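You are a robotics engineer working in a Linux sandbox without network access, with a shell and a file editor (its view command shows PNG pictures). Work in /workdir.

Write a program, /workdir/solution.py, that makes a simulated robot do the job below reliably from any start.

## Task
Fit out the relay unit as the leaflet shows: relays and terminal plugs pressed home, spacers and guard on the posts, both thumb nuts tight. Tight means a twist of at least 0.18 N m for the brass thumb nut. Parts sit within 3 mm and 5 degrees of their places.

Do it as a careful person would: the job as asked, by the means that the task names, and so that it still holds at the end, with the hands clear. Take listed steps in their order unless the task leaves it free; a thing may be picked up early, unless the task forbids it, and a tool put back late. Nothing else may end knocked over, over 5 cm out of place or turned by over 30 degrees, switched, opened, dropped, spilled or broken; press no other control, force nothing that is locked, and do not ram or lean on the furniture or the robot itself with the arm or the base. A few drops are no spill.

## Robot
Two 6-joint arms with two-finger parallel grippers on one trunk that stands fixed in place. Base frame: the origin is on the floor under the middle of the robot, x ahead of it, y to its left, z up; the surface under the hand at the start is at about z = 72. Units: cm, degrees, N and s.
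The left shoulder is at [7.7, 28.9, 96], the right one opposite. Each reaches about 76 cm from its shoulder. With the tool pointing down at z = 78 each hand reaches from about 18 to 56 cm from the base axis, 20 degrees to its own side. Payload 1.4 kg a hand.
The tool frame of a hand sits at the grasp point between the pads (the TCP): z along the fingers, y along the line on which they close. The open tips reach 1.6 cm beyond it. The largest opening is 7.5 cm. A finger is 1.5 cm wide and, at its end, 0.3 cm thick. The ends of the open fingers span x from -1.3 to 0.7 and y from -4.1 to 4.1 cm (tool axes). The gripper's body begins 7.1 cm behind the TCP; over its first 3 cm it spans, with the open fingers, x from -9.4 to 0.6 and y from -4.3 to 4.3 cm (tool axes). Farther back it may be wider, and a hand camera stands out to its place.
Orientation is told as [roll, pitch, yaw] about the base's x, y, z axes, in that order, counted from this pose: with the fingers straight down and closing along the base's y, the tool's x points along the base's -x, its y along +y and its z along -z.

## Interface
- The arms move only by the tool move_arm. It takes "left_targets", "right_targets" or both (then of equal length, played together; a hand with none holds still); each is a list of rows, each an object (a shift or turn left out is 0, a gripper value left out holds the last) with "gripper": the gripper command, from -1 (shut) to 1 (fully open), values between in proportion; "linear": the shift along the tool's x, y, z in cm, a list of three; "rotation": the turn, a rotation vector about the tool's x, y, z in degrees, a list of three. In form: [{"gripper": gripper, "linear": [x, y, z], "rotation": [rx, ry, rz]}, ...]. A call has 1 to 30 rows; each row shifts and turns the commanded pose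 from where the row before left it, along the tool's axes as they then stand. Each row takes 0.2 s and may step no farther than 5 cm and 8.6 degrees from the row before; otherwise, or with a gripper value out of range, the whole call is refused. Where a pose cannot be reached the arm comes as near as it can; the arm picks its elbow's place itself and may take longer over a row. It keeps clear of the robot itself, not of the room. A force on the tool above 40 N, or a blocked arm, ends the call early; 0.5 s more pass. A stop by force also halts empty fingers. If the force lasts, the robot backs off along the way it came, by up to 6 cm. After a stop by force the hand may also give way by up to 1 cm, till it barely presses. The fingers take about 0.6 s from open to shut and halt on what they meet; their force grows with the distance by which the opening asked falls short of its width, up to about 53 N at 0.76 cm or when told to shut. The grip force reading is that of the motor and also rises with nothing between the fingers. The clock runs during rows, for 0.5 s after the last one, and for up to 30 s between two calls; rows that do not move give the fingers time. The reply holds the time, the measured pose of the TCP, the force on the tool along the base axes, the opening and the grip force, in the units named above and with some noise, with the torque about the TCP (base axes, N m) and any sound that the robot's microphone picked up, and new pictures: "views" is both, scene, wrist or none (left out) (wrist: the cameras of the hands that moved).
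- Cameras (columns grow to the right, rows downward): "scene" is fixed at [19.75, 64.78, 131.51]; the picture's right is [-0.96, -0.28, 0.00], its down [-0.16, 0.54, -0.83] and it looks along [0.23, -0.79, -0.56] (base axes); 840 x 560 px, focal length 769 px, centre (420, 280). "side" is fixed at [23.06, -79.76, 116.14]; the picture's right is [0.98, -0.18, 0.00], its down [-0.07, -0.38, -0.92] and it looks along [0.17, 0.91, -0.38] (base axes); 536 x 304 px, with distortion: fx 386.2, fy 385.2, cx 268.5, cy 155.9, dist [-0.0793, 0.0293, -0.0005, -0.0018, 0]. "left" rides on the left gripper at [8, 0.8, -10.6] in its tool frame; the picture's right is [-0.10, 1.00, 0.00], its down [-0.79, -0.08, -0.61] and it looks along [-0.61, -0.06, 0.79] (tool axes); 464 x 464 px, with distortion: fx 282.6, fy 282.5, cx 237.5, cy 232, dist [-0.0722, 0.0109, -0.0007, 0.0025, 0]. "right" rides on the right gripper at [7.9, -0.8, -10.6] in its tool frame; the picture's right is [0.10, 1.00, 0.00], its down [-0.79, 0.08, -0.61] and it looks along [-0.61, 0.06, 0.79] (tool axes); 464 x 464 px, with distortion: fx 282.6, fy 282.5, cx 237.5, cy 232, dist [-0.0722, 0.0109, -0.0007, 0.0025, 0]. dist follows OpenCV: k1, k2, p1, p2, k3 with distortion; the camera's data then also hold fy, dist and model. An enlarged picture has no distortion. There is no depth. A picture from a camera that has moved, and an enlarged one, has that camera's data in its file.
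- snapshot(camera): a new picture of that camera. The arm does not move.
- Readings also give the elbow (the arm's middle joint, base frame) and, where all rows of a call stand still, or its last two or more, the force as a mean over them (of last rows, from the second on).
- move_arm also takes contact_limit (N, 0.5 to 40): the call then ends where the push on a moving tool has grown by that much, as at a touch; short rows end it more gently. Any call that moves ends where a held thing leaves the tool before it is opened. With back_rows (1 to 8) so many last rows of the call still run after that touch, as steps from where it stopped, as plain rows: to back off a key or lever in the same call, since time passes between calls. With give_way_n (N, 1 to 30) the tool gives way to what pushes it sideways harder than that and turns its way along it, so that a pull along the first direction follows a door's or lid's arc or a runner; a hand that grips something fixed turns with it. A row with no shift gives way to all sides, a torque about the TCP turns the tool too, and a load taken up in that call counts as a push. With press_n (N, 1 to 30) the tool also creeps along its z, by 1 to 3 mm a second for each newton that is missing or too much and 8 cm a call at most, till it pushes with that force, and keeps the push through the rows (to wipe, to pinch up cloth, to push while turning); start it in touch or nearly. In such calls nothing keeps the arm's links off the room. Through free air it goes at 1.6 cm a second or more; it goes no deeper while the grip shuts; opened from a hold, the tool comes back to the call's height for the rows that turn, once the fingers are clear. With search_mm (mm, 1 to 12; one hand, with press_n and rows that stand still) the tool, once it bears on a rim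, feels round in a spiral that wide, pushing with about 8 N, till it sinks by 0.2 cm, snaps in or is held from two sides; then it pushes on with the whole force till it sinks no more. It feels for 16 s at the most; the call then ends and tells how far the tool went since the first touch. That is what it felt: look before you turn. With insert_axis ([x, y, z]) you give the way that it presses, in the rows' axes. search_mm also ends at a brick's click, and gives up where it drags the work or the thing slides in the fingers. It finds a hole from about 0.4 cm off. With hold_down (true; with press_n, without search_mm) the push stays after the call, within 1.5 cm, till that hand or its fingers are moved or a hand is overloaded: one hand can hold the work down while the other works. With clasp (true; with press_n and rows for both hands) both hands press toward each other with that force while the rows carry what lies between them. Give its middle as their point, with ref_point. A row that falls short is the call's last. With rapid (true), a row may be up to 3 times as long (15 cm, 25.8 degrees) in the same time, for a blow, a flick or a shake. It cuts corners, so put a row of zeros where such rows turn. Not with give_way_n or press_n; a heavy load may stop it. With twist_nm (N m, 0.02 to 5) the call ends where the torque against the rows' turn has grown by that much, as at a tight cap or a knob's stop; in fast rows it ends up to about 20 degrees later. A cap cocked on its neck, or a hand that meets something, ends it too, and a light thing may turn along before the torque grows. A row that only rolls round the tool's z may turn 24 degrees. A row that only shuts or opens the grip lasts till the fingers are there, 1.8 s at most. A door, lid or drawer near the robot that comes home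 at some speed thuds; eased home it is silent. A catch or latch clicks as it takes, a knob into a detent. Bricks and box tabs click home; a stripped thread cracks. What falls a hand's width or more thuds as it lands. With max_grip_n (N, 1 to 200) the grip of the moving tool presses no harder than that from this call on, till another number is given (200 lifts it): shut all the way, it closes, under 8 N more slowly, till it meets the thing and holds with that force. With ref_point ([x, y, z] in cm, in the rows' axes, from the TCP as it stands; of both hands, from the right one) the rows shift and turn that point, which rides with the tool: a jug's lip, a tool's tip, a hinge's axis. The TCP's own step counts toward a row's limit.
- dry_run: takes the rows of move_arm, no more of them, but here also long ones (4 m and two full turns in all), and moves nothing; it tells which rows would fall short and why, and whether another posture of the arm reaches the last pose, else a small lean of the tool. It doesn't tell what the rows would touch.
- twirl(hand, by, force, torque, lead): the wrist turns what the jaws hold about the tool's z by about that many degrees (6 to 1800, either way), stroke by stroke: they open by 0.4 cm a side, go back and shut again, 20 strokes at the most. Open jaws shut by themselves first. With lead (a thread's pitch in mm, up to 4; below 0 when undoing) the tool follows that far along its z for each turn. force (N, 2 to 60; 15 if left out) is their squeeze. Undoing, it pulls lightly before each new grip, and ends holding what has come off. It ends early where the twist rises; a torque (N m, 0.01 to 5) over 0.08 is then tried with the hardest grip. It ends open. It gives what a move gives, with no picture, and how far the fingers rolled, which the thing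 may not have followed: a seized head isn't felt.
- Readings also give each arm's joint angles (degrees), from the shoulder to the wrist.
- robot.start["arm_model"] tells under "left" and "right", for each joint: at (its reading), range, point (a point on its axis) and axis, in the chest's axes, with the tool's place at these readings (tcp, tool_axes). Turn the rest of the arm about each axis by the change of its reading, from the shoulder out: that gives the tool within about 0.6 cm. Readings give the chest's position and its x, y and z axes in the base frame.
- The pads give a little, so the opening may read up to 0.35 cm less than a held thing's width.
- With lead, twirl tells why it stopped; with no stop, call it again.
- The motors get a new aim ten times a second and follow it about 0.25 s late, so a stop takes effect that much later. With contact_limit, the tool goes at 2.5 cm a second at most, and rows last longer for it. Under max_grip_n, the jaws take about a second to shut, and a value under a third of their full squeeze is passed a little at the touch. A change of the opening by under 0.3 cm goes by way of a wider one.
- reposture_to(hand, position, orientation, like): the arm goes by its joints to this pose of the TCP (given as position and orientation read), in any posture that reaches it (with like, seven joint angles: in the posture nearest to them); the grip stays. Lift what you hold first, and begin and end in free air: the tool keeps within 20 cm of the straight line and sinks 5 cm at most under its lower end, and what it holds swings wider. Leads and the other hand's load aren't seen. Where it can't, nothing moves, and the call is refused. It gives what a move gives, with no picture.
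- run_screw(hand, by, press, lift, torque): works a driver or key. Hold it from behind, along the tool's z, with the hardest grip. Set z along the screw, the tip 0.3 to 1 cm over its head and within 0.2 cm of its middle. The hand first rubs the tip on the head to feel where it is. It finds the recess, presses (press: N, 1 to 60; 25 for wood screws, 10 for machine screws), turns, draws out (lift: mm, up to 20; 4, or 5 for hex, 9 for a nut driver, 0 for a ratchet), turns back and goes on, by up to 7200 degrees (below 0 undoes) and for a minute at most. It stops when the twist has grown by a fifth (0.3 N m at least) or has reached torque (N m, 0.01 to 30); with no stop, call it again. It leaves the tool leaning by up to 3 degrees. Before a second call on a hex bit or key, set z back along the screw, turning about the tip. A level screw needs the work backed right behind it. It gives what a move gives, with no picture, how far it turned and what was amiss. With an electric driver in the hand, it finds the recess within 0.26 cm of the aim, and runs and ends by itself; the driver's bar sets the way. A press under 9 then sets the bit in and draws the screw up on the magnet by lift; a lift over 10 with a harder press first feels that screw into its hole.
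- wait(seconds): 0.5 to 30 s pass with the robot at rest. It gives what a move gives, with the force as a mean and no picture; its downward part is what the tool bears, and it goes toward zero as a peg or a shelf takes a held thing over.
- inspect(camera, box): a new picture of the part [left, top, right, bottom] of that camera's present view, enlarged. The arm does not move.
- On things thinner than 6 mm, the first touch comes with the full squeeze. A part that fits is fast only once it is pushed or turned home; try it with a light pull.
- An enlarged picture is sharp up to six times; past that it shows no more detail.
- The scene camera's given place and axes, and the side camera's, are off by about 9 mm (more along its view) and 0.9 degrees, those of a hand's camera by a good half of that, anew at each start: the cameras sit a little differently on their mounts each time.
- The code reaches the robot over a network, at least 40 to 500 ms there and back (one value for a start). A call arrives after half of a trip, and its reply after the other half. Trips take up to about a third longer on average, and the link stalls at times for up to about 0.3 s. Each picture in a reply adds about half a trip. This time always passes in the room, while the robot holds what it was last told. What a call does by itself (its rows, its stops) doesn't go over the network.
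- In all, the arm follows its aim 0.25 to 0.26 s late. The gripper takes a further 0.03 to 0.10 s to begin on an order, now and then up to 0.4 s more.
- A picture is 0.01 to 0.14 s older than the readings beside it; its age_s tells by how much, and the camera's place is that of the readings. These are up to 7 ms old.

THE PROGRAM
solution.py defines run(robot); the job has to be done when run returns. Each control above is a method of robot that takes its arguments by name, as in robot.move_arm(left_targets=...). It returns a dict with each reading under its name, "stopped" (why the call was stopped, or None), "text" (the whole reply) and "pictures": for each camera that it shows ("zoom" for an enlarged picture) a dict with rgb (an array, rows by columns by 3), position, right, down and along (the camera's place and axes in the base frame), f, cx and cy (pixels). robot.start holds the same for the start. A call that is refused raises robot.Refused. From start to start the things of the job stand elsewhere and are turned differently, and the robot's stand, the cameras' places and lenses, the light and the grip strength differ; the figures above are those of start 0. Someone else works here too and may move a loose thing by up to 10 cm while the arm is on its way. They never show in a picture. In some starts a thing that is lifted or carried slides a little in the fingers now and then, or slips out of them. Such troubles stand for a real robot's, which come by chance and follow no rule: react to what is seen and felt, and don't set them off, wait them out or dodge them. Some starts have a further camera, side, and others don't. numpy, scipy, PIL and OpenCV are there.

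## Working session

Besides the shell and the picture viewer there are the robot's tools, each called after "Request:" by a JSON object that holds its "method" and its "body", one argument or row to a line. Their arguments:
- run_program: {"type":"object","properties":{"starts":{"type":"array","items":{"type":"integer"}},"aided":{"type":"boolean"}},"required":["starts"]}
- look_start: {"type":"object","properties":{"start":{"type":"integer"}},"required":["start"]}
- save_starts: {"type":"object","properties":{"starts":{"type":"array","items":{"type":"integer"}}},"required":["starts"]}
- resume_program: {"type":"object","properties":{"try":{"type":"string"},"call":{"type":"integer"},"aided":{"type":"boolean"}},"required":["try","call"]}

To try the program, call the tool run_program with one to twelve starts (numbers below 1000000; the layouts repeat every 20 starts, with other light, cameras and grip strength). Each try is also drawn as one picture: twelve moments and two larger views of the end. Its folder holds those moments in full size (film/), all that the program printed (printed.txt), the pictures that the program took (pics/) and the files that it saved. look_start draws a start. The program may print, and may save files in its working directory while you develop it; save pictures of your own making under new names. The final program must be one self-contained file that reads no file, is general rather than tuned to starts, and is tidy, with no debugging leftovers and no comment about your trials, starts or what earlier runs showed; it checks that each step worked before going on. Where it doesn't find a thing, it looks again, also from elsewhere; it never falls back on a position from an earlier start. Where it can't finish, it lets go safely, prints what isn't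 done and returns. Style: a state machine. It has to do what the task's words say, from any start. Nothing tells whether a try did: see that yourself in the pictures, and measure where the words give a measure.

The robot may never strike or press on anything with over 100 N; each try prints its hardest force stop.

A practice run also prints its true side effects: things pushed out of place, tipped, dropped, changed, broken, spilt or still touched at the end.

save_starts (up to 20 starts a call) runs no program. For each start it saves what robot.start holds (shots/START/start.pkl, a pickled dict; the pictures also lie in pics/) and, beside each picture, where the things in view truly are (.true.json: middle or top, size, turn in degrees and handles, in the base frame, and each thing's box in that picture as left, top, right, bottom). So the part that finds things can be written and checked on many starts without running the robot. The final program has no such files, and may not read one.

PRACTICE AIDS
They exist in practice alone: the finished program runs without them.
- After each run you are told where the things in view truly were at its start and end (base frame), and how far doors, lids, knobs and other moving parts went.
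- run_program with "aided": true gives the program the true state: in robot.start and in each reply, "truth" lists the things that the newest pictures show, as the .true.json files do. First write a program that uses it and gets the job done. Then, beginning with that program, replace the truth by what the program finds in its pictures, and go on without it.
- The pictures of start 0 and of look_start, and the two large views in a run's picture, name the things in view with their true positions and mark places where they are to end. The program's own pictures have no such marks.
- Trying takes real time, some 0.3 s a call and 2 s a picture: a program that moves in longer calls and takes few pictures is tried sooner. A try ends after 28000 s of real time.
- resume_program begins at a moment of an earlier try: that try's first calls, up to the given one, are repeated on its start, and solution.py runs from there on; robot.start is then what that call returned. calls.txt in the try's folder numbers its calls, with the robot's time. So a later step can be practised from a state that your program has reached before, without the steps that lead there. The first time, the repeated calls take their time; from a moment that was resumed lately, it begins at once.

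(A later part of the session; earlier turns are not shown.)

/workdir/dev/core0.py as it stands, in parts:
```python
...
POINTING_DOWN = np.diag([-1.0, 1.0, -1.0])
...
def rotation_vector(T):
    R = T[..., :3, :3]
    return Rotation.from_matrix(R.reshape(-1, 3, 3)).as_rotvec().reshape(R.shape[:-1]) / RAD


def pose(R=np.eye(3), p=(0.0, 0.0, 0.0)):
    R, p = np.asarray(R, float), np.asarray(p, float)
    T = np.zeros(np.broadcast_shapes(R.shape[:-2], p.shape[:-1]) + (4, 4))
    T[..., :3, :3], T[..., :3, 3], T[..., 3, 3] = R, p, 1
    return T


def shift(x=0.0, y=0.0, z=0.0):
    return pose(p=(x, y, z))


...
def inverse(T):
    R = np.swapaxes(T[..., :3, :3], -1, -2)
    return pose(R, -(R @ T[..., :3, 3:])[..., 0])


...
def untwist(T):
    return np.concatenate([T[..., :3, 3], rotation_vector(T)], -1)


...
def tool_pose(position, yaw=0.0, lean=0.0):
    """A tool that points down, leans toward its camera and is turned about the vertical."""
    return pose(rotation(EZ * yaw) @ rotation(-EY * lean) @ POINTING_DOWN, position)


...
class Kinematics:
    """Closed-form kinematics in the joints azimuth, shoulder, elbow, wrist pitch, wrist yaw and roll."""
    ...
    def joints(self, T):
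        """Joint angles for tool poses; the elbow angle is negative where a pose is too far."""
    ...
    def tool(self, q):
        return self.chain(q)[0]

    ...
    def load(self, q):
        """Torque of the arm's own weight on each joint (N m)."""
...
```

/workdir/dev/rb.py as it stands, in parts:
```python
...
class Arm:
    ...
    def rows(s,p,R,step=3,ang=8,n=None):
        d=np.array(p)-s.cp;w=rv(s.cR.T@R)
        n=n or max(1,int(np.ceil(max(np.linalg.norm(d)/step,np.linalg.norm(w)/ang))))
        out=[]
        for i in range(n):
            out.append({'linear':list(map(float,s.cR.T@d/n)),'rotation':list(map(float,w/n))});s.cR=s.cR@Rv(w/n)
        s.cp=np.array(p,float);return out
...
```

```bash
cd /workdir/dev; cat > t3.py <<'EOF'
from core0 import *
import pickle
np.set_printoptions(precision=2,suppress=True,linewidth=220,formatter={'float':lambda x:f'{x:5.2f}'})
st=pickle.load(open('../shots/19/start.pkl','rb'));K=Kinematics(st,'right')
log=pickle.load(open('../runs/006_start19/log.pkl','rb'))
def d(a,b): A,B=K.tool(a),K.tool(b);return np.r_[B[:3,3]-A[:3,3],rotation_vector(B@inverse(A))]
L=[l for l in log if l['side']=='right' and l['tag']==1]
for a,b in list(zip(L,L[1:])):
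    print(d(a['cmd'],b['cmd']),d(a['q'],b['q']),d(b['cmd'],b['q']),round(b['clock']-a['clock'],1))
EOF
python3 t3.py
```

```text
[ 0.05 -0.03  0.47  0.36 -0.39 -0.04] [-0.01  0.11  0.59  0.49 -0.69  0.07] [-0.06  0.18 -0.25 -0.20  0.04 -0.02] 0.8
[ 0.04 -0.04  0.12  0.10 -0.04  0.03] [ 0.05 -0.10  0.10 -0.00  0.00 -0.10] [-0.05  0.13 -0.27 -0.29  0.08 -0.14] 0.9
[ 0.04 -0.30  0.07 -0.28  0.12  0.27] [ 0.00 -0.19  0.03 -0.28  0.09  0.30] [-0.09  0.23 -0.31 -0.30  0.05 -0.12] 0.8
[-0.26 -0.09 -0.75 -0.37  0.93 -1.13] [-0.28 -0.19 -0.58 -0.02  0.70 -0.80] [-0.10  0.13 -0.14  0.05 -0.17  0.22] 0.9
[ 0.11  0.59 -0.06  0.42 -0.88  0.35] [ 0.21  0.45  0.22  0.30 -0.69  0.10] [-0.00 -0.01  0.14 -0.08  0.01 -0.03] 0.8
[ 3.70 -0.20  3.10  3.33 -8.21 -5.41] [ 3.45  0.21  2.32  3.29 -7.72 -4.80] [-0.25  0.40 -0.63 -0.14  0.49  0.58] 1.1
[ 0.60 -0.25  0.51  0.69 -1.05 -0.91] [ 0.73 -0.45  0.48  0.54 -0.76 -1.17] [-0.13  0.20 -0.66 -0.29  0.78  0.32] 0.8
[ 0.20 -0.26  0.11  0.01 -0.25 -0.70] [ 0.22 -0.17  0.16 -0.06 -0.50 -0.50] [-0.10  0.29 -0.61 -0.35  0.54  0.52] 0.9
[ 0.31  0.06  0.40  0.20 -0.75 -0.26] [ 0.23 -0.02  0.50  0.44 -0.66 -0.11] [-0.18  0.21 -0.51 -0.11  0.63  0.67] 0.8
[-0.75 -0.22 -0.59 -0.79  1.83  0.86] [-0.43 -0.22 -0.03 -0.48  1.07  0.06] [ 0.14  0.22  0.05  0.21 -0.13 -0.13] 0.9
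[-0.40  0.02 -0.25 -0.01  1.01  0.38] [-0.56 -0.06 -0.44 -0.39  1.16  0.42] [-0.02  0.14 -0.14 -0.17  0.02 -0.10] 0.8
[ 0.50  0.78 -1.19  1.50  0.46  3.14] [ 0.47  0.94 -0.70  1.93 -0.28  3.32] [-0.06  0.30  0.35  0.28 -0.72  0.07] 0.9
[ 0.58 -0.27  0.23  0.32 -0.77 -0.32] [ 0.62 -0.50 -0.19 -0.09  0.01 -0.35] [-0.02  0.07 -0.07 -0.13  0.06  0.05] 0.9
[ 0.32 -0.06 -0.11  0.14 -0.29  0.37] [ 0.31 -0.07  0.08  0.42 -0.33  0.23] [-0.02  0.06  0.12  0.14  0.02 -0.09] 0.8
[ 0.34  0.13  0.36  0.16 -0.82  0.51] [ 0.28  0.08  0.23  0.12 -0.71  0.59] [-0.09  0.01 -0.01  0.10  0.13  0.00] 0.9
[-0.46  0.18 -0.21 -0.46  0.34 -0.21] [-0.26  0.11 -0.13 -0.51  0.24  0.01] [ 0.12 -0.06  0.07  0.05  0.03  0.23] 0.8
[-0.20 -0.03  0.39  0.09 -0.07 -1.13] [-0.23  0.14  0.00  0.02  0.30 -1.00] [ 0.09  0.11 -0.33 -0.01  0.39  0.36] 0.9
[-1.75 -0.26 -2.01 -0.51  5.83 -2.47] [-1.76 -0.27 -1.34 -0.40  4.87 -2.73] [ 0.08  0.10  0.35  0.12 -0.57  0.09] 1.1
[ 0.12  0.07  0.14  0.26 -0.17 -0.29] [ 0.06 -0.12 -0.15  0.14  0.39 -0.36] [ 0.02 -0.09  0.06 -0.01 -0.02  0.02] 0.9
[-0.03  0.10  0.03  0.46  0.22 -0.46] [-0.11  0.17  0.03  0.39  0.15 -0.24] [-0.06 -0.02  0.06 -0.08 -0.09  0.24] 0.9
[-0.00 -0.06 -0.07  0.01  0.20 -0.09] [ 0.02 -0.02 -0.02 -0.00  0.00  0.00] [-0.04  0.02  0.11 -0.08 -0.29  0.32] 0.8
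[ 0.14 -0.27 -0.05 -0.67 -1.08 -0.36] [ 0.17 -0.26 -0.44 -0.45 -0.54 -0.76] [-0.01  0.03 -0.28  0.14  0.25 -0.07] 0.9
[-0.44  0.70 -0.10 -0.39 -0.46  1.01] [-0.41  0.74 -0.03 -0.30 -0.16  1.08] [ 0.02  0.07 -0.20  0.22  0.55 -0.00] 0.9
[-0.27 -0.66  0.01  1.84  0.52 -1.88] [-0.31 -0.58 -0.06  1.33  0.21 -1.45] [-0.01  0.15 -0.28 -0.28  0.24  0.44] 0.8
[-0.09 -0.06  0.18  0.22 -0.23 -0.11] [-0.06 -0.09  0.27  0.15 -0.23 -0.32] [ 0.01  0.13 -0.19 -0.35  0.25  0.23] 0.9
[ 0.19 -0.25  0.03  0.56  0.20 -0.44] [ 0.18 -0.24  0.01  0.47  0.02 -0.20] [ 0.00  0.14 -0.20 -0.44  0.07  0.47] 0.9
[-0.07 -0.03  0.09  0.17 -0.03 -0.08] [-0.08 -0.06  0.02  0.02  0.10 -0.30] [-0.01  0.11 -0.27 -0.59  0.20  0.25] 0.9
[-0.24  0.80 -0.16 -0.53 -0.23  1.00] [-0.31  0.65  0.04 -0.05 -0.30  0.80] [-0.08 -0.05 -0.07 -0.12  0.13  0.04] 0.8
[-0.87  0.41 -0.98 -1.70  1.57  1.14] [-0.81  0.58 -0.69 -1.32  1.11  1.18] [-0.02  0.12  0.22  0.26 -0.32  0.08] 1.1
[ 1.18  1.14  2.61 -1.69 -6.16  3.53] [ 0.97  0.92  2.05 -1.96 -5.03  3.42] [-0.23 -0.10 -0.34 -0.03  0.82 -0.03] 1.0
[ 0.10  0.15  0.18  0.21 -0.44  0.17] [ 0.06  0.20  0.20  0.06 -0.40  0.05] [-0.27 -0.05 -0.32 -0.18  0.85 -0.16] 0.9
[ 0.10  0.32  0.46  0.29 -0.82  0.51] [ 0.12  0.39  0.30  0.11 -1.01  0.50] [-0.24  0.02 -0.48 -0.36  0.66 -0.18] 0.9
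[ 0.08  0.04  0.32  0.16 -0.47  0.07] [ 0.33  0.15  0.57  0.64 -0.94  0.09] [ 0.01  0.13 -0.23  0.13  0.19 -0.15] 0.8
[ 0.06 -0.77 -0.89  0.12  1.76 -0.68] [-0.02 -0.67 -0.31  0.09  1.30 -0.40] [-0.07  0.23  0.35  0.09 -0.27  0.13] 0.9
[ 0.41 -0.87 -0.29 -0.00  0.50 -1.28] [ 0.41 -0.74 -0.32 -0.06  0.31 -1.25] [-0.07  0.36  0.31  0.02 -0.46  0.16] 0.8
[ 0.00  0.00  0.00  0.00  0.00  0.00] [ 0.04 -0.14 -0.03  0.01  0.10 -0.10] [-0.03  0.22  0.28  0.03 -0.36  0.06] 1.7
```

```bash
cd /workdir; cat > solution.py <<'EOF'
import sys,pickle; sys.path.insert(0,'/workdir/dev')
from core0 import *
np.set_printoptions(precision=2,suppress=True,linewidth=220,formatter={'float':lambda x:f'{x:5.2f}'})
def run(robot):
    out=open('out.txt','w')
    def read(r,side): return pose(Rotation.from_euler('xyz',r[side+'_orientation'],degrees=True).as_matrix()@POINTING_DOWN,r[side+'_position'])
    cmd={s:read(robot.start,s) for s in('left','right')};K={s:Kinematics(robot.start,s) for s in cmd}
    def show(r,side,tag):
        B=read(r,side);A=cmd[side];print(tag.ljust(8),A[:3,3],B[:3,3],np.r_[B[:3,3]-A[:3,3],rotation_vector(B@inverse(A))],K[side].joints(B)-K[side].joints(A),file=out)
    def go(side,G,n=None,still=0,tag='',**kw):
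        k=K[side];q=k.joints(G);q0=k.joints(cmd[side]);n=n or max(1,int(np.ceil(np.abs(q-q0).max()/3.2)));rows=[]
        for T in k.tool(q0+np.outer(np.arange(1,n+1)/n,q-q0)):
            x=untwist(inverse(cmd[side])@T);rows.append(dict(linear=x[:3].round(5).tolist(),rotation=x[3:].round(5).tolist()));cmd[side]=T
        rows+=[{}]*still
        for i in range(0,len(rows),30): r=robot.move_arm(**{side+'_targets':rows[i:i+30]},**kw)
        show(r,side,tag)
    go('left',tool_pose((28,38,98),0,0));s='right'
    go(s,tool_pose((44,-5,88),0,20),tag='arrive')
    for i in range(3): show(robot.wait(seconds=0.5),s,'wait')
    for i in range(5): show(robot.move_arm(right_targets=[{}]),s,'still')
    go(s,shift(0,0.6,0)@cmd[s],tag='y.6')
    for i in range(3): show(robot.wait(seconds=0.5),s,'wait')
    for i in range(3): show(robot.move_arm(right_targets=[{}]),s,'still')
    for i in range(14): go(s,shift(0,-0.04,0)@cmd[s],tag='y-')
    for i in range(12): go(s,shift(0,0,-0.1)@cmd[s],tag='z-')
    for i in range(6): go(s,shift(0,0,-0.3)@cmd[s],n=6,tag='z- slow')
    for i in range(8): go(s,shift(0.05,0,0)@cmd[s],tag='x+')
EOF
```

```text
(no output)
```

Request:
{"method": "run_program", "body": {
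  "starts": [19]
}}

```text
start 19: the program ran to its end; ended at 61 s after 57 calls; force stops 0; side effects: none; picture: runs/007_start19/film.png
truly, at the start (base frame, cm): white spacer middle [36.2, 15.4, 75.3], turned -13.0 degrees; white spacer middle [51.4, 10.2, 74.4], turned 104.0 degrees; relay guard middle [32.3, -13.9, 74.6], turned -91.0 degrees; yellow relay middle [30.6, 22.7, 73.3], turned -6.0 degrees; yellow relay middle [33.9, 10.2, 75.0], turned 63.0 degrees; yellow relay middle [50.0, 21.5, 74.1], turned -9.0 degrees; orange terminal plug middle [43.7, 13.5, 73.9], turned -153.0 degrees; green terminal plug middle [45.8, -26.2, 73.6], turned -102.0 degrees; blue terminal plug middle [34.1, -2.2, 73.9], turned 14.0 degrees; brass thumb nut middle [39.9, -25.1, 73.5], turned 137.0 degrees; brass thumb nut middle [43.4, -18.7, 73.5], turned -5.0 degrees; relay unit middle [43.7, -0.3, 76.7], turned -90.0 degrees; relay unit leaflet middle [60.8, 0.3, 86.5], turned -90.0 degrees
truly, at the end (base frame, cm): white spacer middle [36.2, 15.4, 75.3], turned -13.0 degrees; white spacer middle [51.4, 10.2, 74.4], turned 104.0 degrees; relay guard middle [32.3, -13.9, 74.6], turned -91.0 degrees; yellow relay middle [30.6, 22.7, 73.3], turned -6.0 degrees; yellow relay middle [33.9, 10.2, 75.0], turned 63.0 degrees; yellow relay middle [50.0, 21.5, 74.1], turned -9.0 degrees; orange terminal plug middle [43.7, 13.5, 73.9], turned -153.0 degrees; green terminal plug middle [45.8, -26.2, 73.6], turned -102.0 degrees; blue terminal plug middle [34.1, -2.2, 73.9], turned 14.0 degrees; brass thumb nut middle [39.9, -25.1, 73.5], turned 137.0 degrees; brass thumb nut middle [43.4, -18.7, 73.5], turned -5.0 degrees; relay unit middle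 [43.7, -0.3, 76.7], turned -90.0 degrees; relay unit leaflet middle [60.8, 0.3, 86.5], turned -90.0 degrees
```

```bash
cd /workdir; cat runs/007_start19/out.txt
```

```text
         [28.00 38.00 98.00] [28.08 38.02 98.01] [ 0.08  0.02  0.01  0.40  0.70 -0.20] [-0.39 -0.67 -0.58  0.47  0.58 -0.19]
arrive   [44.00 -5.00 88.00] [43.91 -4.96 88.33] [-0.09  0.04  0.33  0.19 -0.10  0.07] [ 0.07  0.46  0.00  0.28  0.09  0.03]
wait     [44.00 -5.00 88.00] [43.91 -4.97 88.30] [-0.09  0.03  0.30  0.28 -0.10  0.10] [ 0.03  0.51  0.16  0.10  0.19 -0.02]
wait     [44.00 -5.00 88.00] [43.91 -4.97 88.30] [-0.09  0.03  0.30  0.28 -0.10  0.10] [ 0.03  0.51  0.16  0.10  0.19 -0.02]
wait     [44.00 -5.00 88.00] [43.91 -4.97 88.30] [-0.09  0.03  0.30  0.28 -0.10  0.10] [ 0.03  0.51  0.16  0.10  0.19 -0.02]
still    [44.00 -5.00 88.00] [43.91 -4.97 88.30] [-0.09  0.03  0.30  0.28 -0.10  0.10] [ 0.03  0.51  0.16  0.10  0.19 -0.02]
still    [44.00 -5.00 88.00] [43.90 -4.96 88.30] [-0.10  0.04  0.30  0.28 -0.10  0.10] [ 0.04  0.52  0.17  0.10  0.18 -0.00]
still    [44.00 -5.00 88.00] [43.90 -4.96 88.29] [-0.10  0.04  0.29  0.19 -0.10  0.07] [ 0.08  0.46  0.09  0.18  0.09  0.04]
still    [44.00 -5.00 88.00] [43.90 -4.96 88.29] [-0.10  0.04  0.29  0.19 -0.10  0.07] [ 0.08  0.46  0.09  0.18  0.09  0.04]
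still    [44.00 -5.00 88.00] [43.90 -4.96 88.29] [-0.10  0.04  0.29  0.19 -0.10  0.07] [ 0.08  0.46  0.09  0.18  0.09  0.04]
y.6      [44.00 -4.40 88.00] [43.98 -4.39 88.10] [-0.02  0.01  0.10  0.19 -0.10  0.37] [-0.02  0.29  0.27 -0.24  0.21 -0.35]
wait     [44.00 -4.40 88.00] [43.99 -4.40 88.12] [-0.01  0.00  0.12  0.19 -0.10  0.37] [-0.04  0.29  0.23 -0.20  0.21 -0.37]
wait     [44.00 -4.40 88.00] [43.99 -4.40 88.12] [-0.01  0.00  0.12  0.19 -0.10  0.37] [-0.04  0.29  0.23 -0.20  0.21 -0.37]
wait     [44.00 -4.40 88.00] [43.99 -4.40 88.12] [-0.01  0.00  0.12  0.28 -0.10  0.40] [-0.07  0.35  0.32 -0.30  0.30 -0.41]
still    [44.00 -4.40 88.00] [43.99 -4.40 88.12] [-0.01  0.00  0.12  0.28 -0.10  0.40] [-0.07  0.35  0.32 -0.30  0.30 -0.41]
still    [44.00 -4.40 88.00] [43.99 -4.39 88.12] [-0.01  0.01  0.12  0.28 -0.10  0.40] [-0.06  0.33  0.30 -0.29  0.30 -0.40]
still    [44.00 -4.40 88.00] [44.00 -4.39 88.12] [ 0.00  0.01  0.12  0.28 -0.10  0.40] [-0.07  0.31  0.27 -0.28  0.30 -0.41]
y-       [44.00 -4.44 88.00] [44.00 -4.39 88.13] [-0.00  0.05  0.13  0.28 -0.10  0.40] [-0.03  0.26  0.16 -0.21  0.29 -0.37]
y-       [44.00 -4.48 88.00] [44.01 -4.40 88.15] [ 0.01  0.08  0.15  0.28 -0.10  0.40] [-0.00  0.21  0.03 -0.13  0.28 -0.34]
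y-       [44.00 -4.52 88.00] [44.00 -4.40 88.13] [ 0.00  0.12  0.13  0.28 -0.10  0.40] [ 0.05  0.17  0.00 -0.14  0.27 -0.30]
y-       [44.00 -4.56 88.00] [43.93 -4.53 88.02] [-0.07  0.03  0.02  0.09  0.00  0.33] [ 0.04  0.18  0.26 -0.18  0.16 -0.26]
y-       [44.00 -4.60 88.00] [43.86 -4.52 87.93] [-0.14  0.08 -0.07  0.09  0.10  0.33] [ 0.13  0.12  0.35 -0.24  0.19 -0.16]
y-       [44.00 -4.64 88.00] [43.84 -4.64 87.85] [-0.16  0.00 -0.15 -0.00  0.30  0.30] [ 0.04  0.02  0.34 -0.12  0.24 -0.20]
y-       [44.00 -4.68 88.00] [43.83 -4.63 87.83] [-0.17  0.05 -0.17 -0.00  0.30  0.30] [ 0.10 -0.04  0.29 -0.11  0.22 -0.14]
y-       [44.00 -4.72 88.00] [43.86 -4.67 87.83] [-0.14  0.05 -0.17 -0.00  0.30  0.20] [ 0.08 -0.11  0.18 -0.05  0.20 -0.06]
y-       [44.00 -4.76 88.00] [43.85 -4.64 87.85] [-0.15  0.12 -0.15 -0.00  0.20  0.20] [ 0.19 -0.10  0.16 -0.09  0.11  0.02]
y-       [44.00 -4.80 88.00] [43.87 -4.70 87.85] [-0.13  0.10 -0.15 -0.00  0.30  0.20] [ 0.13 -0.18  0.01  0.05  0.18 -0.02]
y-       [44.00 -4.84 88.00] [43.86 -4.70 87.85] [-0.14  0.14 -0.15 -0.00  0.30  0.20] [ 0.18 -0.22 -0.05  0.08  0.17  0.03]
y-       [44.00 -4.88 88.00] [43.86 -4.70 87.85] [-0.14  0.18 -0.15 -0.00  0.30  0.20] [ 0.22 -0.28 -0.14  0.13  0.16  0.07]
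y-       [44.00 -4.92 88.00] [43.85 -4.80 87.71] [-0.15  0.12 -0.29 -0.09  0.30  0.17] [ 0.20 -0.30  0.14 -0.13  0.08  0.06]
y-       [44.00 -4.96 88.00] [43.85 -4.82 87.71] [-0.15  0.14 -0.29 -0.09  0.30  0.17] [ 0.22 -0.33  0.10 -0.11  0.07  0.08]
z-       [44.00 -4.96 87.90] [43.85 -4.82 87.66] [-0.15  0.14 -0.24 -0.09  0.30  0.17] [ 0.22 -0.30  0.02 -0.01  0.07  0.08]
z-       [44.00 -4.96 87.80] [43.80 -4.88 87.61] [-0.20  0.08 -0.19 -0.09  0.30  0.17] [ 0.19 -0.10  0.23 -0.02  0.08  0.05]
z-       [44.00 -4.96 87.70] [43.79 -4.90 87.56] [-0.21  0.06 -0.14 -0.09  0.30  0.17] [ 0.18 -0.03  0.23  0.05  0.08  0.04]
z-       [44.00 -4.96 87.60] [43.85 -4.81 87.51] [-0.15  0.15 -0.09 -0.00  0.20  0.10] [ 0.22 -0.12 -0.01  0.09  0.07  0.15]
z-       [44.00 -4.96 87.50] [43.87 -4.82 87.51] [-0.13  0.14  0.01 -0.00  0.10  0.10] [ 0.22 -0.01 -0.06  0.15  0.02  0.13]
z-       [44.00 -4.96 87.40] [43.94 -4.80 87.52] [-0.06  0.16  0.12  0.09  0.00  0.13] [ 0.18  0.02 -0.24  0.22  0.06  0.07]
z-       [44.00 -4.96 87.30] [44.04 -4.81 87.53] [ 0.04  0.15  0.23  0.19 -0.20  0.07] [ 0.11  0.11 -0.33  0.17  0.03  0.06]
z-       [44.00 -4.96 87.20] [43.98 -4.79 87.41] [-0.02  0.17  0.21  0.19 -0.20  0.17] [ 0.18  0.19 -0.14  0.07  0.04  0.02]
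z-       [44.00 -4.96 87.10] [44.02 -4.77 87.31] [ 0.02  0.19  0.21  0.28 -0.20  0.10] [ 0.14  0.14 -0.23  0.05  0.10  0.07]
z-       [44.00 -4.96 87.00] [44.02 -4.77 87.31] [ 0.02  0.19  0.31  0.28 -0.20  0.10] [ 0.14  0.19 -0.37  0.25  0.10  0.07]
z-       [44.00 -4.96 86.90] [43.98 -4.76 87.21] [-0.02  0.20  0.31  0.28 -0.20  0.20] [ 0.18  0.26 -0.26  0.19  0.12  0.01]
z-       [44.00 -4.96 86.80] [43.98 -4.84 87.10] [-0.02  0.12  0.30  0.19 -0.20  0.17] [ 0.12  0.31 -0.15  0.19  0.05 -0.03]
z- slow  [44.00 -4.96 86.50] [44.03 -4.77 86.91] [ 0.03  0.19  0.41  0.28 -0.30  0.20] [ 0.15  0.32 -0.37  0.28  0.07 -0.03]
z- slow  [44.00 -4.96 86.20] [43.91 -4.88 86.52] [-0.09  0.08  0.32  0.19 -0.20  0.17] [ 0.13  0.52  0.13  0.11  0.05 -0.02]
z- slow  [44.00 -4.96 85.90] [44.00 -4.83 86.08] [-0.00  0.13  0.18  0.09 -0.10  0.13] [ 0.13  0.08 -0.28  0.22  0.02 -0.00]
z- slow  [44.00 -4.96 85.60] [44.02 -4.86 85.79] [ 0.02  0.10  0.19  0.19 -0.20  0.07] [ 0.07  0.21 -0.07  0.01  0.04  0.02]
z- slow  [44.00 -4.96 85.30] [44.01 -4.74 85.65] [ 0.01  0.22  0.35  0.28 -0.40  0.20] [ 0.22  0.38 -0.12  0.02  0.00  0.02]
z- slow  [44.00 -4.96 85.00] [43.98 -4.85 85.24] [-0.02  0.11  0.24  0.28 -0.40  0.10] [ 0.13  0.50  0.33 -0.32 -0.00  0.02]
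x+       [44.05 -4.96 85.00] [43.96 -4.82 85.23] [-0.09  0.14  0.23  0.28 -0.30  0.20] [ 0.19  0.52  0.37 -0.26  0.06  0.00]
x+       [44.10 -4.96 85.00] [43.96 -4.86 85.14] [-0.14  0.10  0.14  0.19 -0.20  0.17] [ 0.19  0.47  0.49 -0.28  0.03  0.03]
x+       [44.15 -4.96 85.00] [44.01 -4.85 85.08] [-0.14  0.11  0.08  0.19 -0.20  0.17] [ 0.20  0.42  0.54 -0.39  0.03  0.04]
x+       [44.20 -4.96 85.00] [44.00 -4.83 85.08] [-0.20  0.13  0.08  0.19 -0.20  0.17] [ 0.26  0.50  0.68 -0.43  0.01  0.11]
x+       [44.25 -4.96 85.00] [44.18 -4.80 85.06] [-0.07  0.16  0.06  0.19 -0.30  0.07] [ 0.23  0.28  0.37 -0.42 -0.06  0.15]
x+       [44.30 -4.96 85.00] [44.17 -4.79 85.08] [-0.13  0.17  0.08  0.28 -0.30  0.10] [ 0.25  0.44  0.60 -0.53  0.02  0.16]
x+       [44.35 -4.96 85.00] [44.17 -4.79 85.08] [-0.18  0.17  0.08  0.28 -0.30  0.10] [ 0.28  0.53  0.75 -0.59  0.01  0.20]
x+       [44.40 -4.96 85.00] [44.30 -4.71 85.13] [-0.10  0.25  0.13  0.28 -0.30  0.10] [ 0.31  0.32  0.28 -0.32  0.00  0.22]
```

```bash
cd /workdir/dev; cat > t4.py <<'EOF'
import pickle,numpy as np,cv2
ims=[]
for f in('005_start7','005_start10'):
    log=[l for l in pickle.load(open(f'../runs/{f}/log.pkl','rb')) if l['kind']=='pic']
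    seen={}
    for i,l in enumerate(log):
        if f.endswith('7') and i>106: break
        w=l.get('what')
        if isinstance(w,dict) and l['box']:
            k=(w['name'],tuple(w['centre']));seen[k]=seen.get(k,0)+1
            if seen[k] in(1,3):
                im=cv2.resize(l['pic']['rgb'][:,:,::-1],(200,200),interpolation=cv2.INTER_AREA);cv2.putText(im,f'{f[9:]}:{i}',(2,12),0,0.45,(0,0,255),1);ims.append(im)
while len(ims)%8: ims.append(ims[0]*0)
cv2.imwrite('../view/a.png',np.vstack([np.hstack(ims[i:i+8]) for i in range(0,len(ims),8)]))
EOF
python3 t4.py
```

```text
(no output)
```

View /workdir/view/a.png

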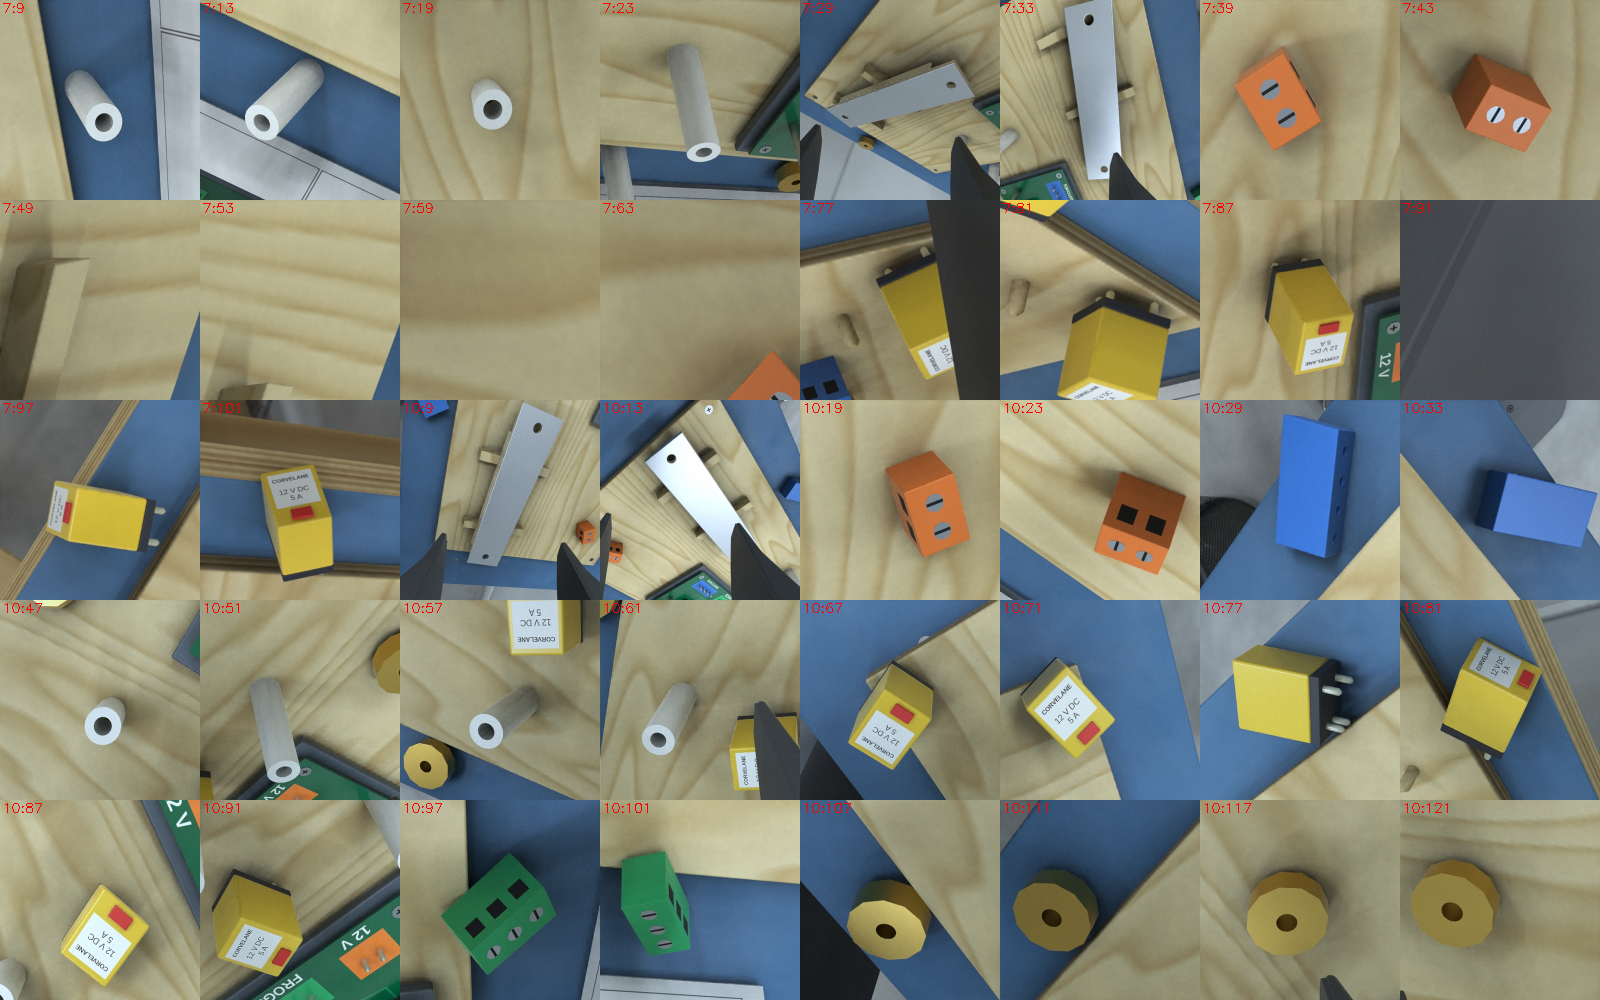

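```bash
cd /workdir/dev; cat > t5.py <<'EOF'
import pickle,numpy as np,cv2,json,glob
np.set_printoptions(precision=2,suppress=True,linewidth=220)
def feat(rgb):
    l=np.log(rgb.astype(np.float32)+12);return np.stack([l[...,0]-l[...,1],l[...,2]-l[...,1],l.max(-1)],-1)
S=330;W=1100
img=np.full((W,W,3),255,np.uint8)
def plot(f,col):
    u=((f[:,0]+1.6)*S).astype(int);v=((1.2-f[:,1])*S).astype(int);ok=(u>0)&(u<W-1)&(v>0)&(v<W-1)
    for a in(0,1):
        for b in(0,1): img[v[ok]+a,u[ok]+b]=col[ok]
for i in range(20):
    s=pickle.load(open(f'../shots/{i}/start.pkl','rb'))
    for cam in('left','right'):
        rgb=cv2.blur(s['pictures'][cam]['rgb'],(2,2));f=feat(rgb)
        wood=(abs(f[...,0]-0.08)<0.12)&(abs(f[...,1]+0.3)<0.15)&(f[...,2]>4.5);tab=(abs(f[...,0]+0.33)<0.15)&(abs(f[...,1]-0.25)<0.15)&(f[...,2]>4.1)
        fing=np.median(f[400:460,180:280].reshape(-1,3),0)
        w=np.median(f[wood],0) if wood.sum()>500 else np.zeros(3);t=np.median(f[tab],0) if tab.sum()>500 else np.zeros(3)
        print(i,cam[0],'wood',w,'table',t,'diff',w-t,'finger',fing)
        if wood.sum()<500: continue
        f=f-np.r_[w[:2]-[0.08,-0.28],0]
        for th in json.load(open(glob.glob(f'../shots/{i}/pics/*{cam}.true.json')[0]))['things']:
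            if 'leaflet' in th['name']: continue
            x0,y0,x1,y1=th['box'];a=f[max(y0,0):y1,max(x0,0):x1].reshape(-1,3);c=rgb[max(y0,0):y1,max(x0,0):x1].reshape(-1,3)[:,::-1]
            if len(a)>300: k=np.random.choice(len(a),300 if 'unit' not in th['name'] else min(len(a),1200));a=a[k];c=c[k]
            plot(a,c)
for x in np.arange(-1.5,1.6,0.5):
    cv2.line(img,(int((x+1.6)*S),0),(int((x+1.6)*S),W),(200,200,200));cv2.putText(img,str(x),(int((x+1.6)*S),12),0,.45,(0,0,0))
for y in np.arange(-2,1.2,0.5):
    cv2.line(img,(0,int((1.2-y)*S)),(W,int((1.2-y)*S)),(200,200,200));cv2.putText(img,str(y),(0,int((1.2-y)*S)),0,.45,(0,0,0))
cv2.imwrite('../view/a.png',img)
EOF
python3 t5.py
```

```text
0 l wood [ 0.12 -0.28  4.99] table [-0.25  0.22  4.63] diff [ 0.37 -0.51  0.36] finger [0.02 0.02 3.89]
0 r wood [ 0.11 -0.29  5.04] table [-0.25  0.21  4.7 ] diff [ 0.36 -0.5   0.34] finger [0.   0.   4.01]Traceback (most recent call last):
  File "/workdir/dev/t5.py", line 23, in <module>
    x0,y0,x1,y1=th['box'];a=f[max(y0,0):y1,max(x0,0):x1].reshape(-1,3);c=rgb[max(y0,0):y1,max(x0,0):x1].reshape(-1,3)[:,::-1]
                ~~^^^^^^^
KeyError: 'box'
```

View /workdir/view/a.png

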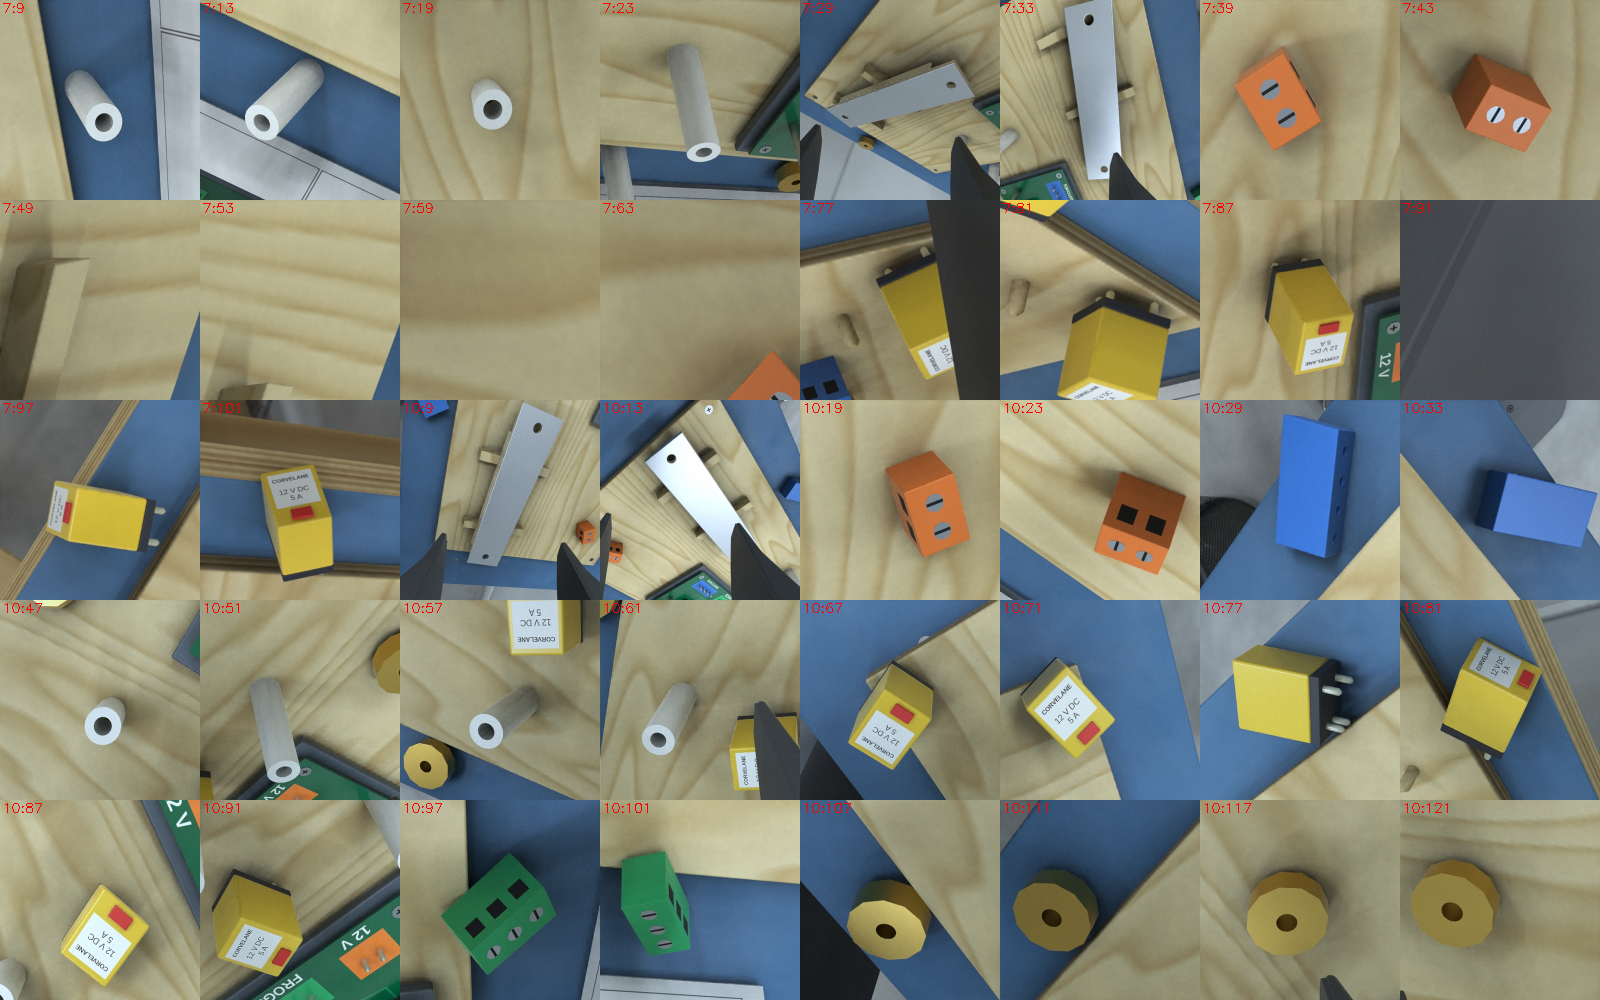

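```bash
cd /workdir/dev; sed -i "s/if 'leaflet' in th\['name'\]: continue/if 'leaflet' in th['name'] or 'box' not in th: continue/" t5.py; python3 t5.py
```

```text
0 l wood [ 0.12 -0.28  4.99] table [-0.25  0.22  4.63] diff [ 0.37 -0.51  0.36] finger [0.02 0.02 3.89]
0 r wood [ 0.11 -0.29  5.04] table [-0.25  0.21  4.7 ] diff [ 0.36 -0.5   0.34] finger [0.   0.   4.01]
1 l wood [-0.02 -0.22  5.09] table [-0.39  0.29  4.94] diff [ 0.37 -0.51  0.15] finger [-0.13  0.08  4.09]
1 r wood [ 0.07 -0.26  5.1 ] table [-0.29  0.24  4.87] diff [ 0.36 -0.5   0.23] finger [-0.04  0.03  4.17]
2 l wood [ 0.06 -0.23  5.  ] table [-0.32  0.28  4.74] diff [ 0.38 -0.51  0.25] finger [-0.05  0.06  4.08]
2 r wood [ 0.03 -0.2   5.19] table [-0.34  0.29  4.98] diff [ 0.37 -0.5   0.21] finger [-0.08  0.07  4.32]
3 l wood [ 0.06 -0.25  5.01] table [-0.35  0.28  5.07] diff [ 0.41 -0.53 -0.06] finger [-0.07  0.06  4.3 ]
3 r wood [ 0.03 -0.22  5.23] table [-0.32  0.28  4.93] diff [ 0.36 -0.49  0.3 ] finger [-0.08  0.08  4.34]
4 l wood [ 0.06 -0.21  5.11] table [-0.32  0.3   4.91] diff [ 0.38 -0.51  0.21] finger [-0.05  0.09  4.16]
4 r wood [ 0.05 -0.22  4.6 ] table [-0.34  0.31  4.91] diff [ 0.4  -0.53 -0.32] finger [-0.1   0.11  4.22]
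5 l wood [ 0.04 -0.26  5.36] table [-0.33  0.25  5.2 ] diff [ 0.37 -0.51  0.16] finger [-0.07  0.03  4.42]
5 r wood [ 0.1  -0.3   5.23] table [-0.26  0.2   4.88] diff [ 0.36 -0.5   0.34] finger [-0.01  0.    4.13]
6 l wood [ 0.13 -0.3   4.74] table [-0.31  0.26  4.93] diff [ 0.44 -0.56 -0.18] finger [-0.03  0.04  4.09]
6 r wood [ 0.01 -0.22  5.04] table [-0.35  0.28  4.85] diff [ 0.36 -0.5   0.19] finger [-0.09  0.07  4.08]
7 l wood [ 0.05 -0.23  5.1 ] table [-0.32  0.27  4.8 ] diff [ 0.37 -0.5   0.3 ] finger [-0.05  0.06  4.2 ]
7 r wood [ 0.04 -0.22  5.07] table [-0.32  0.27  4.8 ] diff [ 0.36 -0.49  0.27] finger [-0.07  0.06  4.25]
8 l wood [ 0.08 -0.26  4.88] table [-0.32  0.27  4.81] diff [ 0.4  -0.53  0.07] finger [-0.05  0.05  3.99]
8 r wood [ 0.05 -0.22  5.12] table [-0.32  0.29  4.9 ] diff [ 0.37 -0.51  0.22] finger [-0.06  0.07  4.14]
9 l wood [ 0.05 -0.22  5.05] table [-0.37  0.32  5.02] diff [ 0.42 -0.54  0.03] finger [-0.09  0.1   4.25]
9 r wood [ 0.02 -0.2   5.14] table [-0.35  0.29  4.9 ] diff [ 0.37 -0.49  0.24] finger [-0.08  0.07  4.2 ]
10 l wood [ 0.01 -0.21  4.99] table [-0.36  0.29  4.8 ] diff [ 0.37 -0.5   0.19] finger [-0.1   0.09  4.19]
10 r wood [ 0.03 -0.21  5.16] table [-0.34  0.29  4.88] diff [ 0.37 -0.5   0.28] finger [-0.08  0.08  4.32]
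11 l wood [ 0.1  -0.32  5.18] table [-0.26  0.18  4.81] diff [ 0.36 -0.5   0.37] finger [ 0.   -0.03  4.22]
11 r wood [ 0.08 -0.29  5.1 ] table [-0.28  0.2   4.76] diff [ 0.36 -0.49  0.34] finger [-0.03  0.    4.2 ]
12 l wood [ 0.08 -0.25  4.93] table [-0.29  0.25  4.63] diff [ 0.37 -0.51  0.29] finger [-0.02  0.04  3.95]
12 r wood [ 0.11 -0.27  5.01] table [-0.25  0.23  4.71] diff [ 0.36 -0.5   0.3 ] finger [0.   0.02 4.08]
13 l wood [ 0.13 -0.29  4.79] table [-0.3   0.25  4.84] diff [ 0.43 -0.54 -0.05] finger [-0.03  0.05  4.22]
13 r wood [ 0.03 -0.2   4.98] table [-0.33  0.3   4.74] diff [ 0.36 -0.49  0.24] finger [-0.08  0.09  4.13]
14 l wood [ 0.09 -0.29  5.28] table [-0.28  0.21  5.  ] diff [ 0.37 -0.5   0.29] finger [-0.01  0.    4.32]
14 r wood [ 0.05 -0.27  5.08] table [-0.32  0.23  4.86] diff [ 0.37 -0.5   0.22] finger [-0.06  0.02  4.2 ]
15 l wood [ 0.06 -0.25  5.14] table [-0.31  0.25  4.92] diff [ 0.38 -0.51  0.22] finger [-0.04  0.03  4.16]
15 r wood [ 0.06 -0.24  5.12] table [-0.3   0.25  4.93] diff [ 0.36 -0.49  0.19] finger [-0.05  0.05  4.08]
16 l wood [ 0.11 -0.27  5.17] table [-0.26  0.24  4.84] diff [ 0.37 -0.51  0.33] finger [0.   0.03 4.13]
16 r wood [ 0.03 -0.22  5.04] table [-0.33  0.27  4.8 ] diff [ 0.36 -0.5   0.23] finger [-0.08  0.07  4.03]
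17 l wood [ 0.09 -0.25  5.24] table [-0.28  0.25  4.84] diff [ 0.37 -0.5   0.39] finger [-0.01  0.03  4.22]
17 r wood [ 0.07 -0.22  5.25] table [-0.29  0.27  4.95] diff [ 0.36 -0.49  0.3 ] finger [-0.03  0.06  4.23]
18 l wood [ 0.11 -0.32  4.99] table [-0.25  0.18  4.54] diff [ 0.36 -0.5   0.45] finger [ 0.   -0.04  3.89]
18 r wood [ 0.11 -0.32  5.23] table [-0.23  0.17  4.78] diff [ 0.35 -0.49  0.45] finger [ 0.01 -0.03  4.3 ]
19 l wood [ 0.05 -0.27  4.96] table [-0.32  0.23  4.64] diff [ 0.37 -0.5   0.32] finger [-0.07  0.03  4.08]
19 r wood [ 0.08 -0.3   5.08] table [-0.29  0.19  4.73] diff [ 0.36 -0.49  0.35] finger [-0.04  0.    4.17]
```

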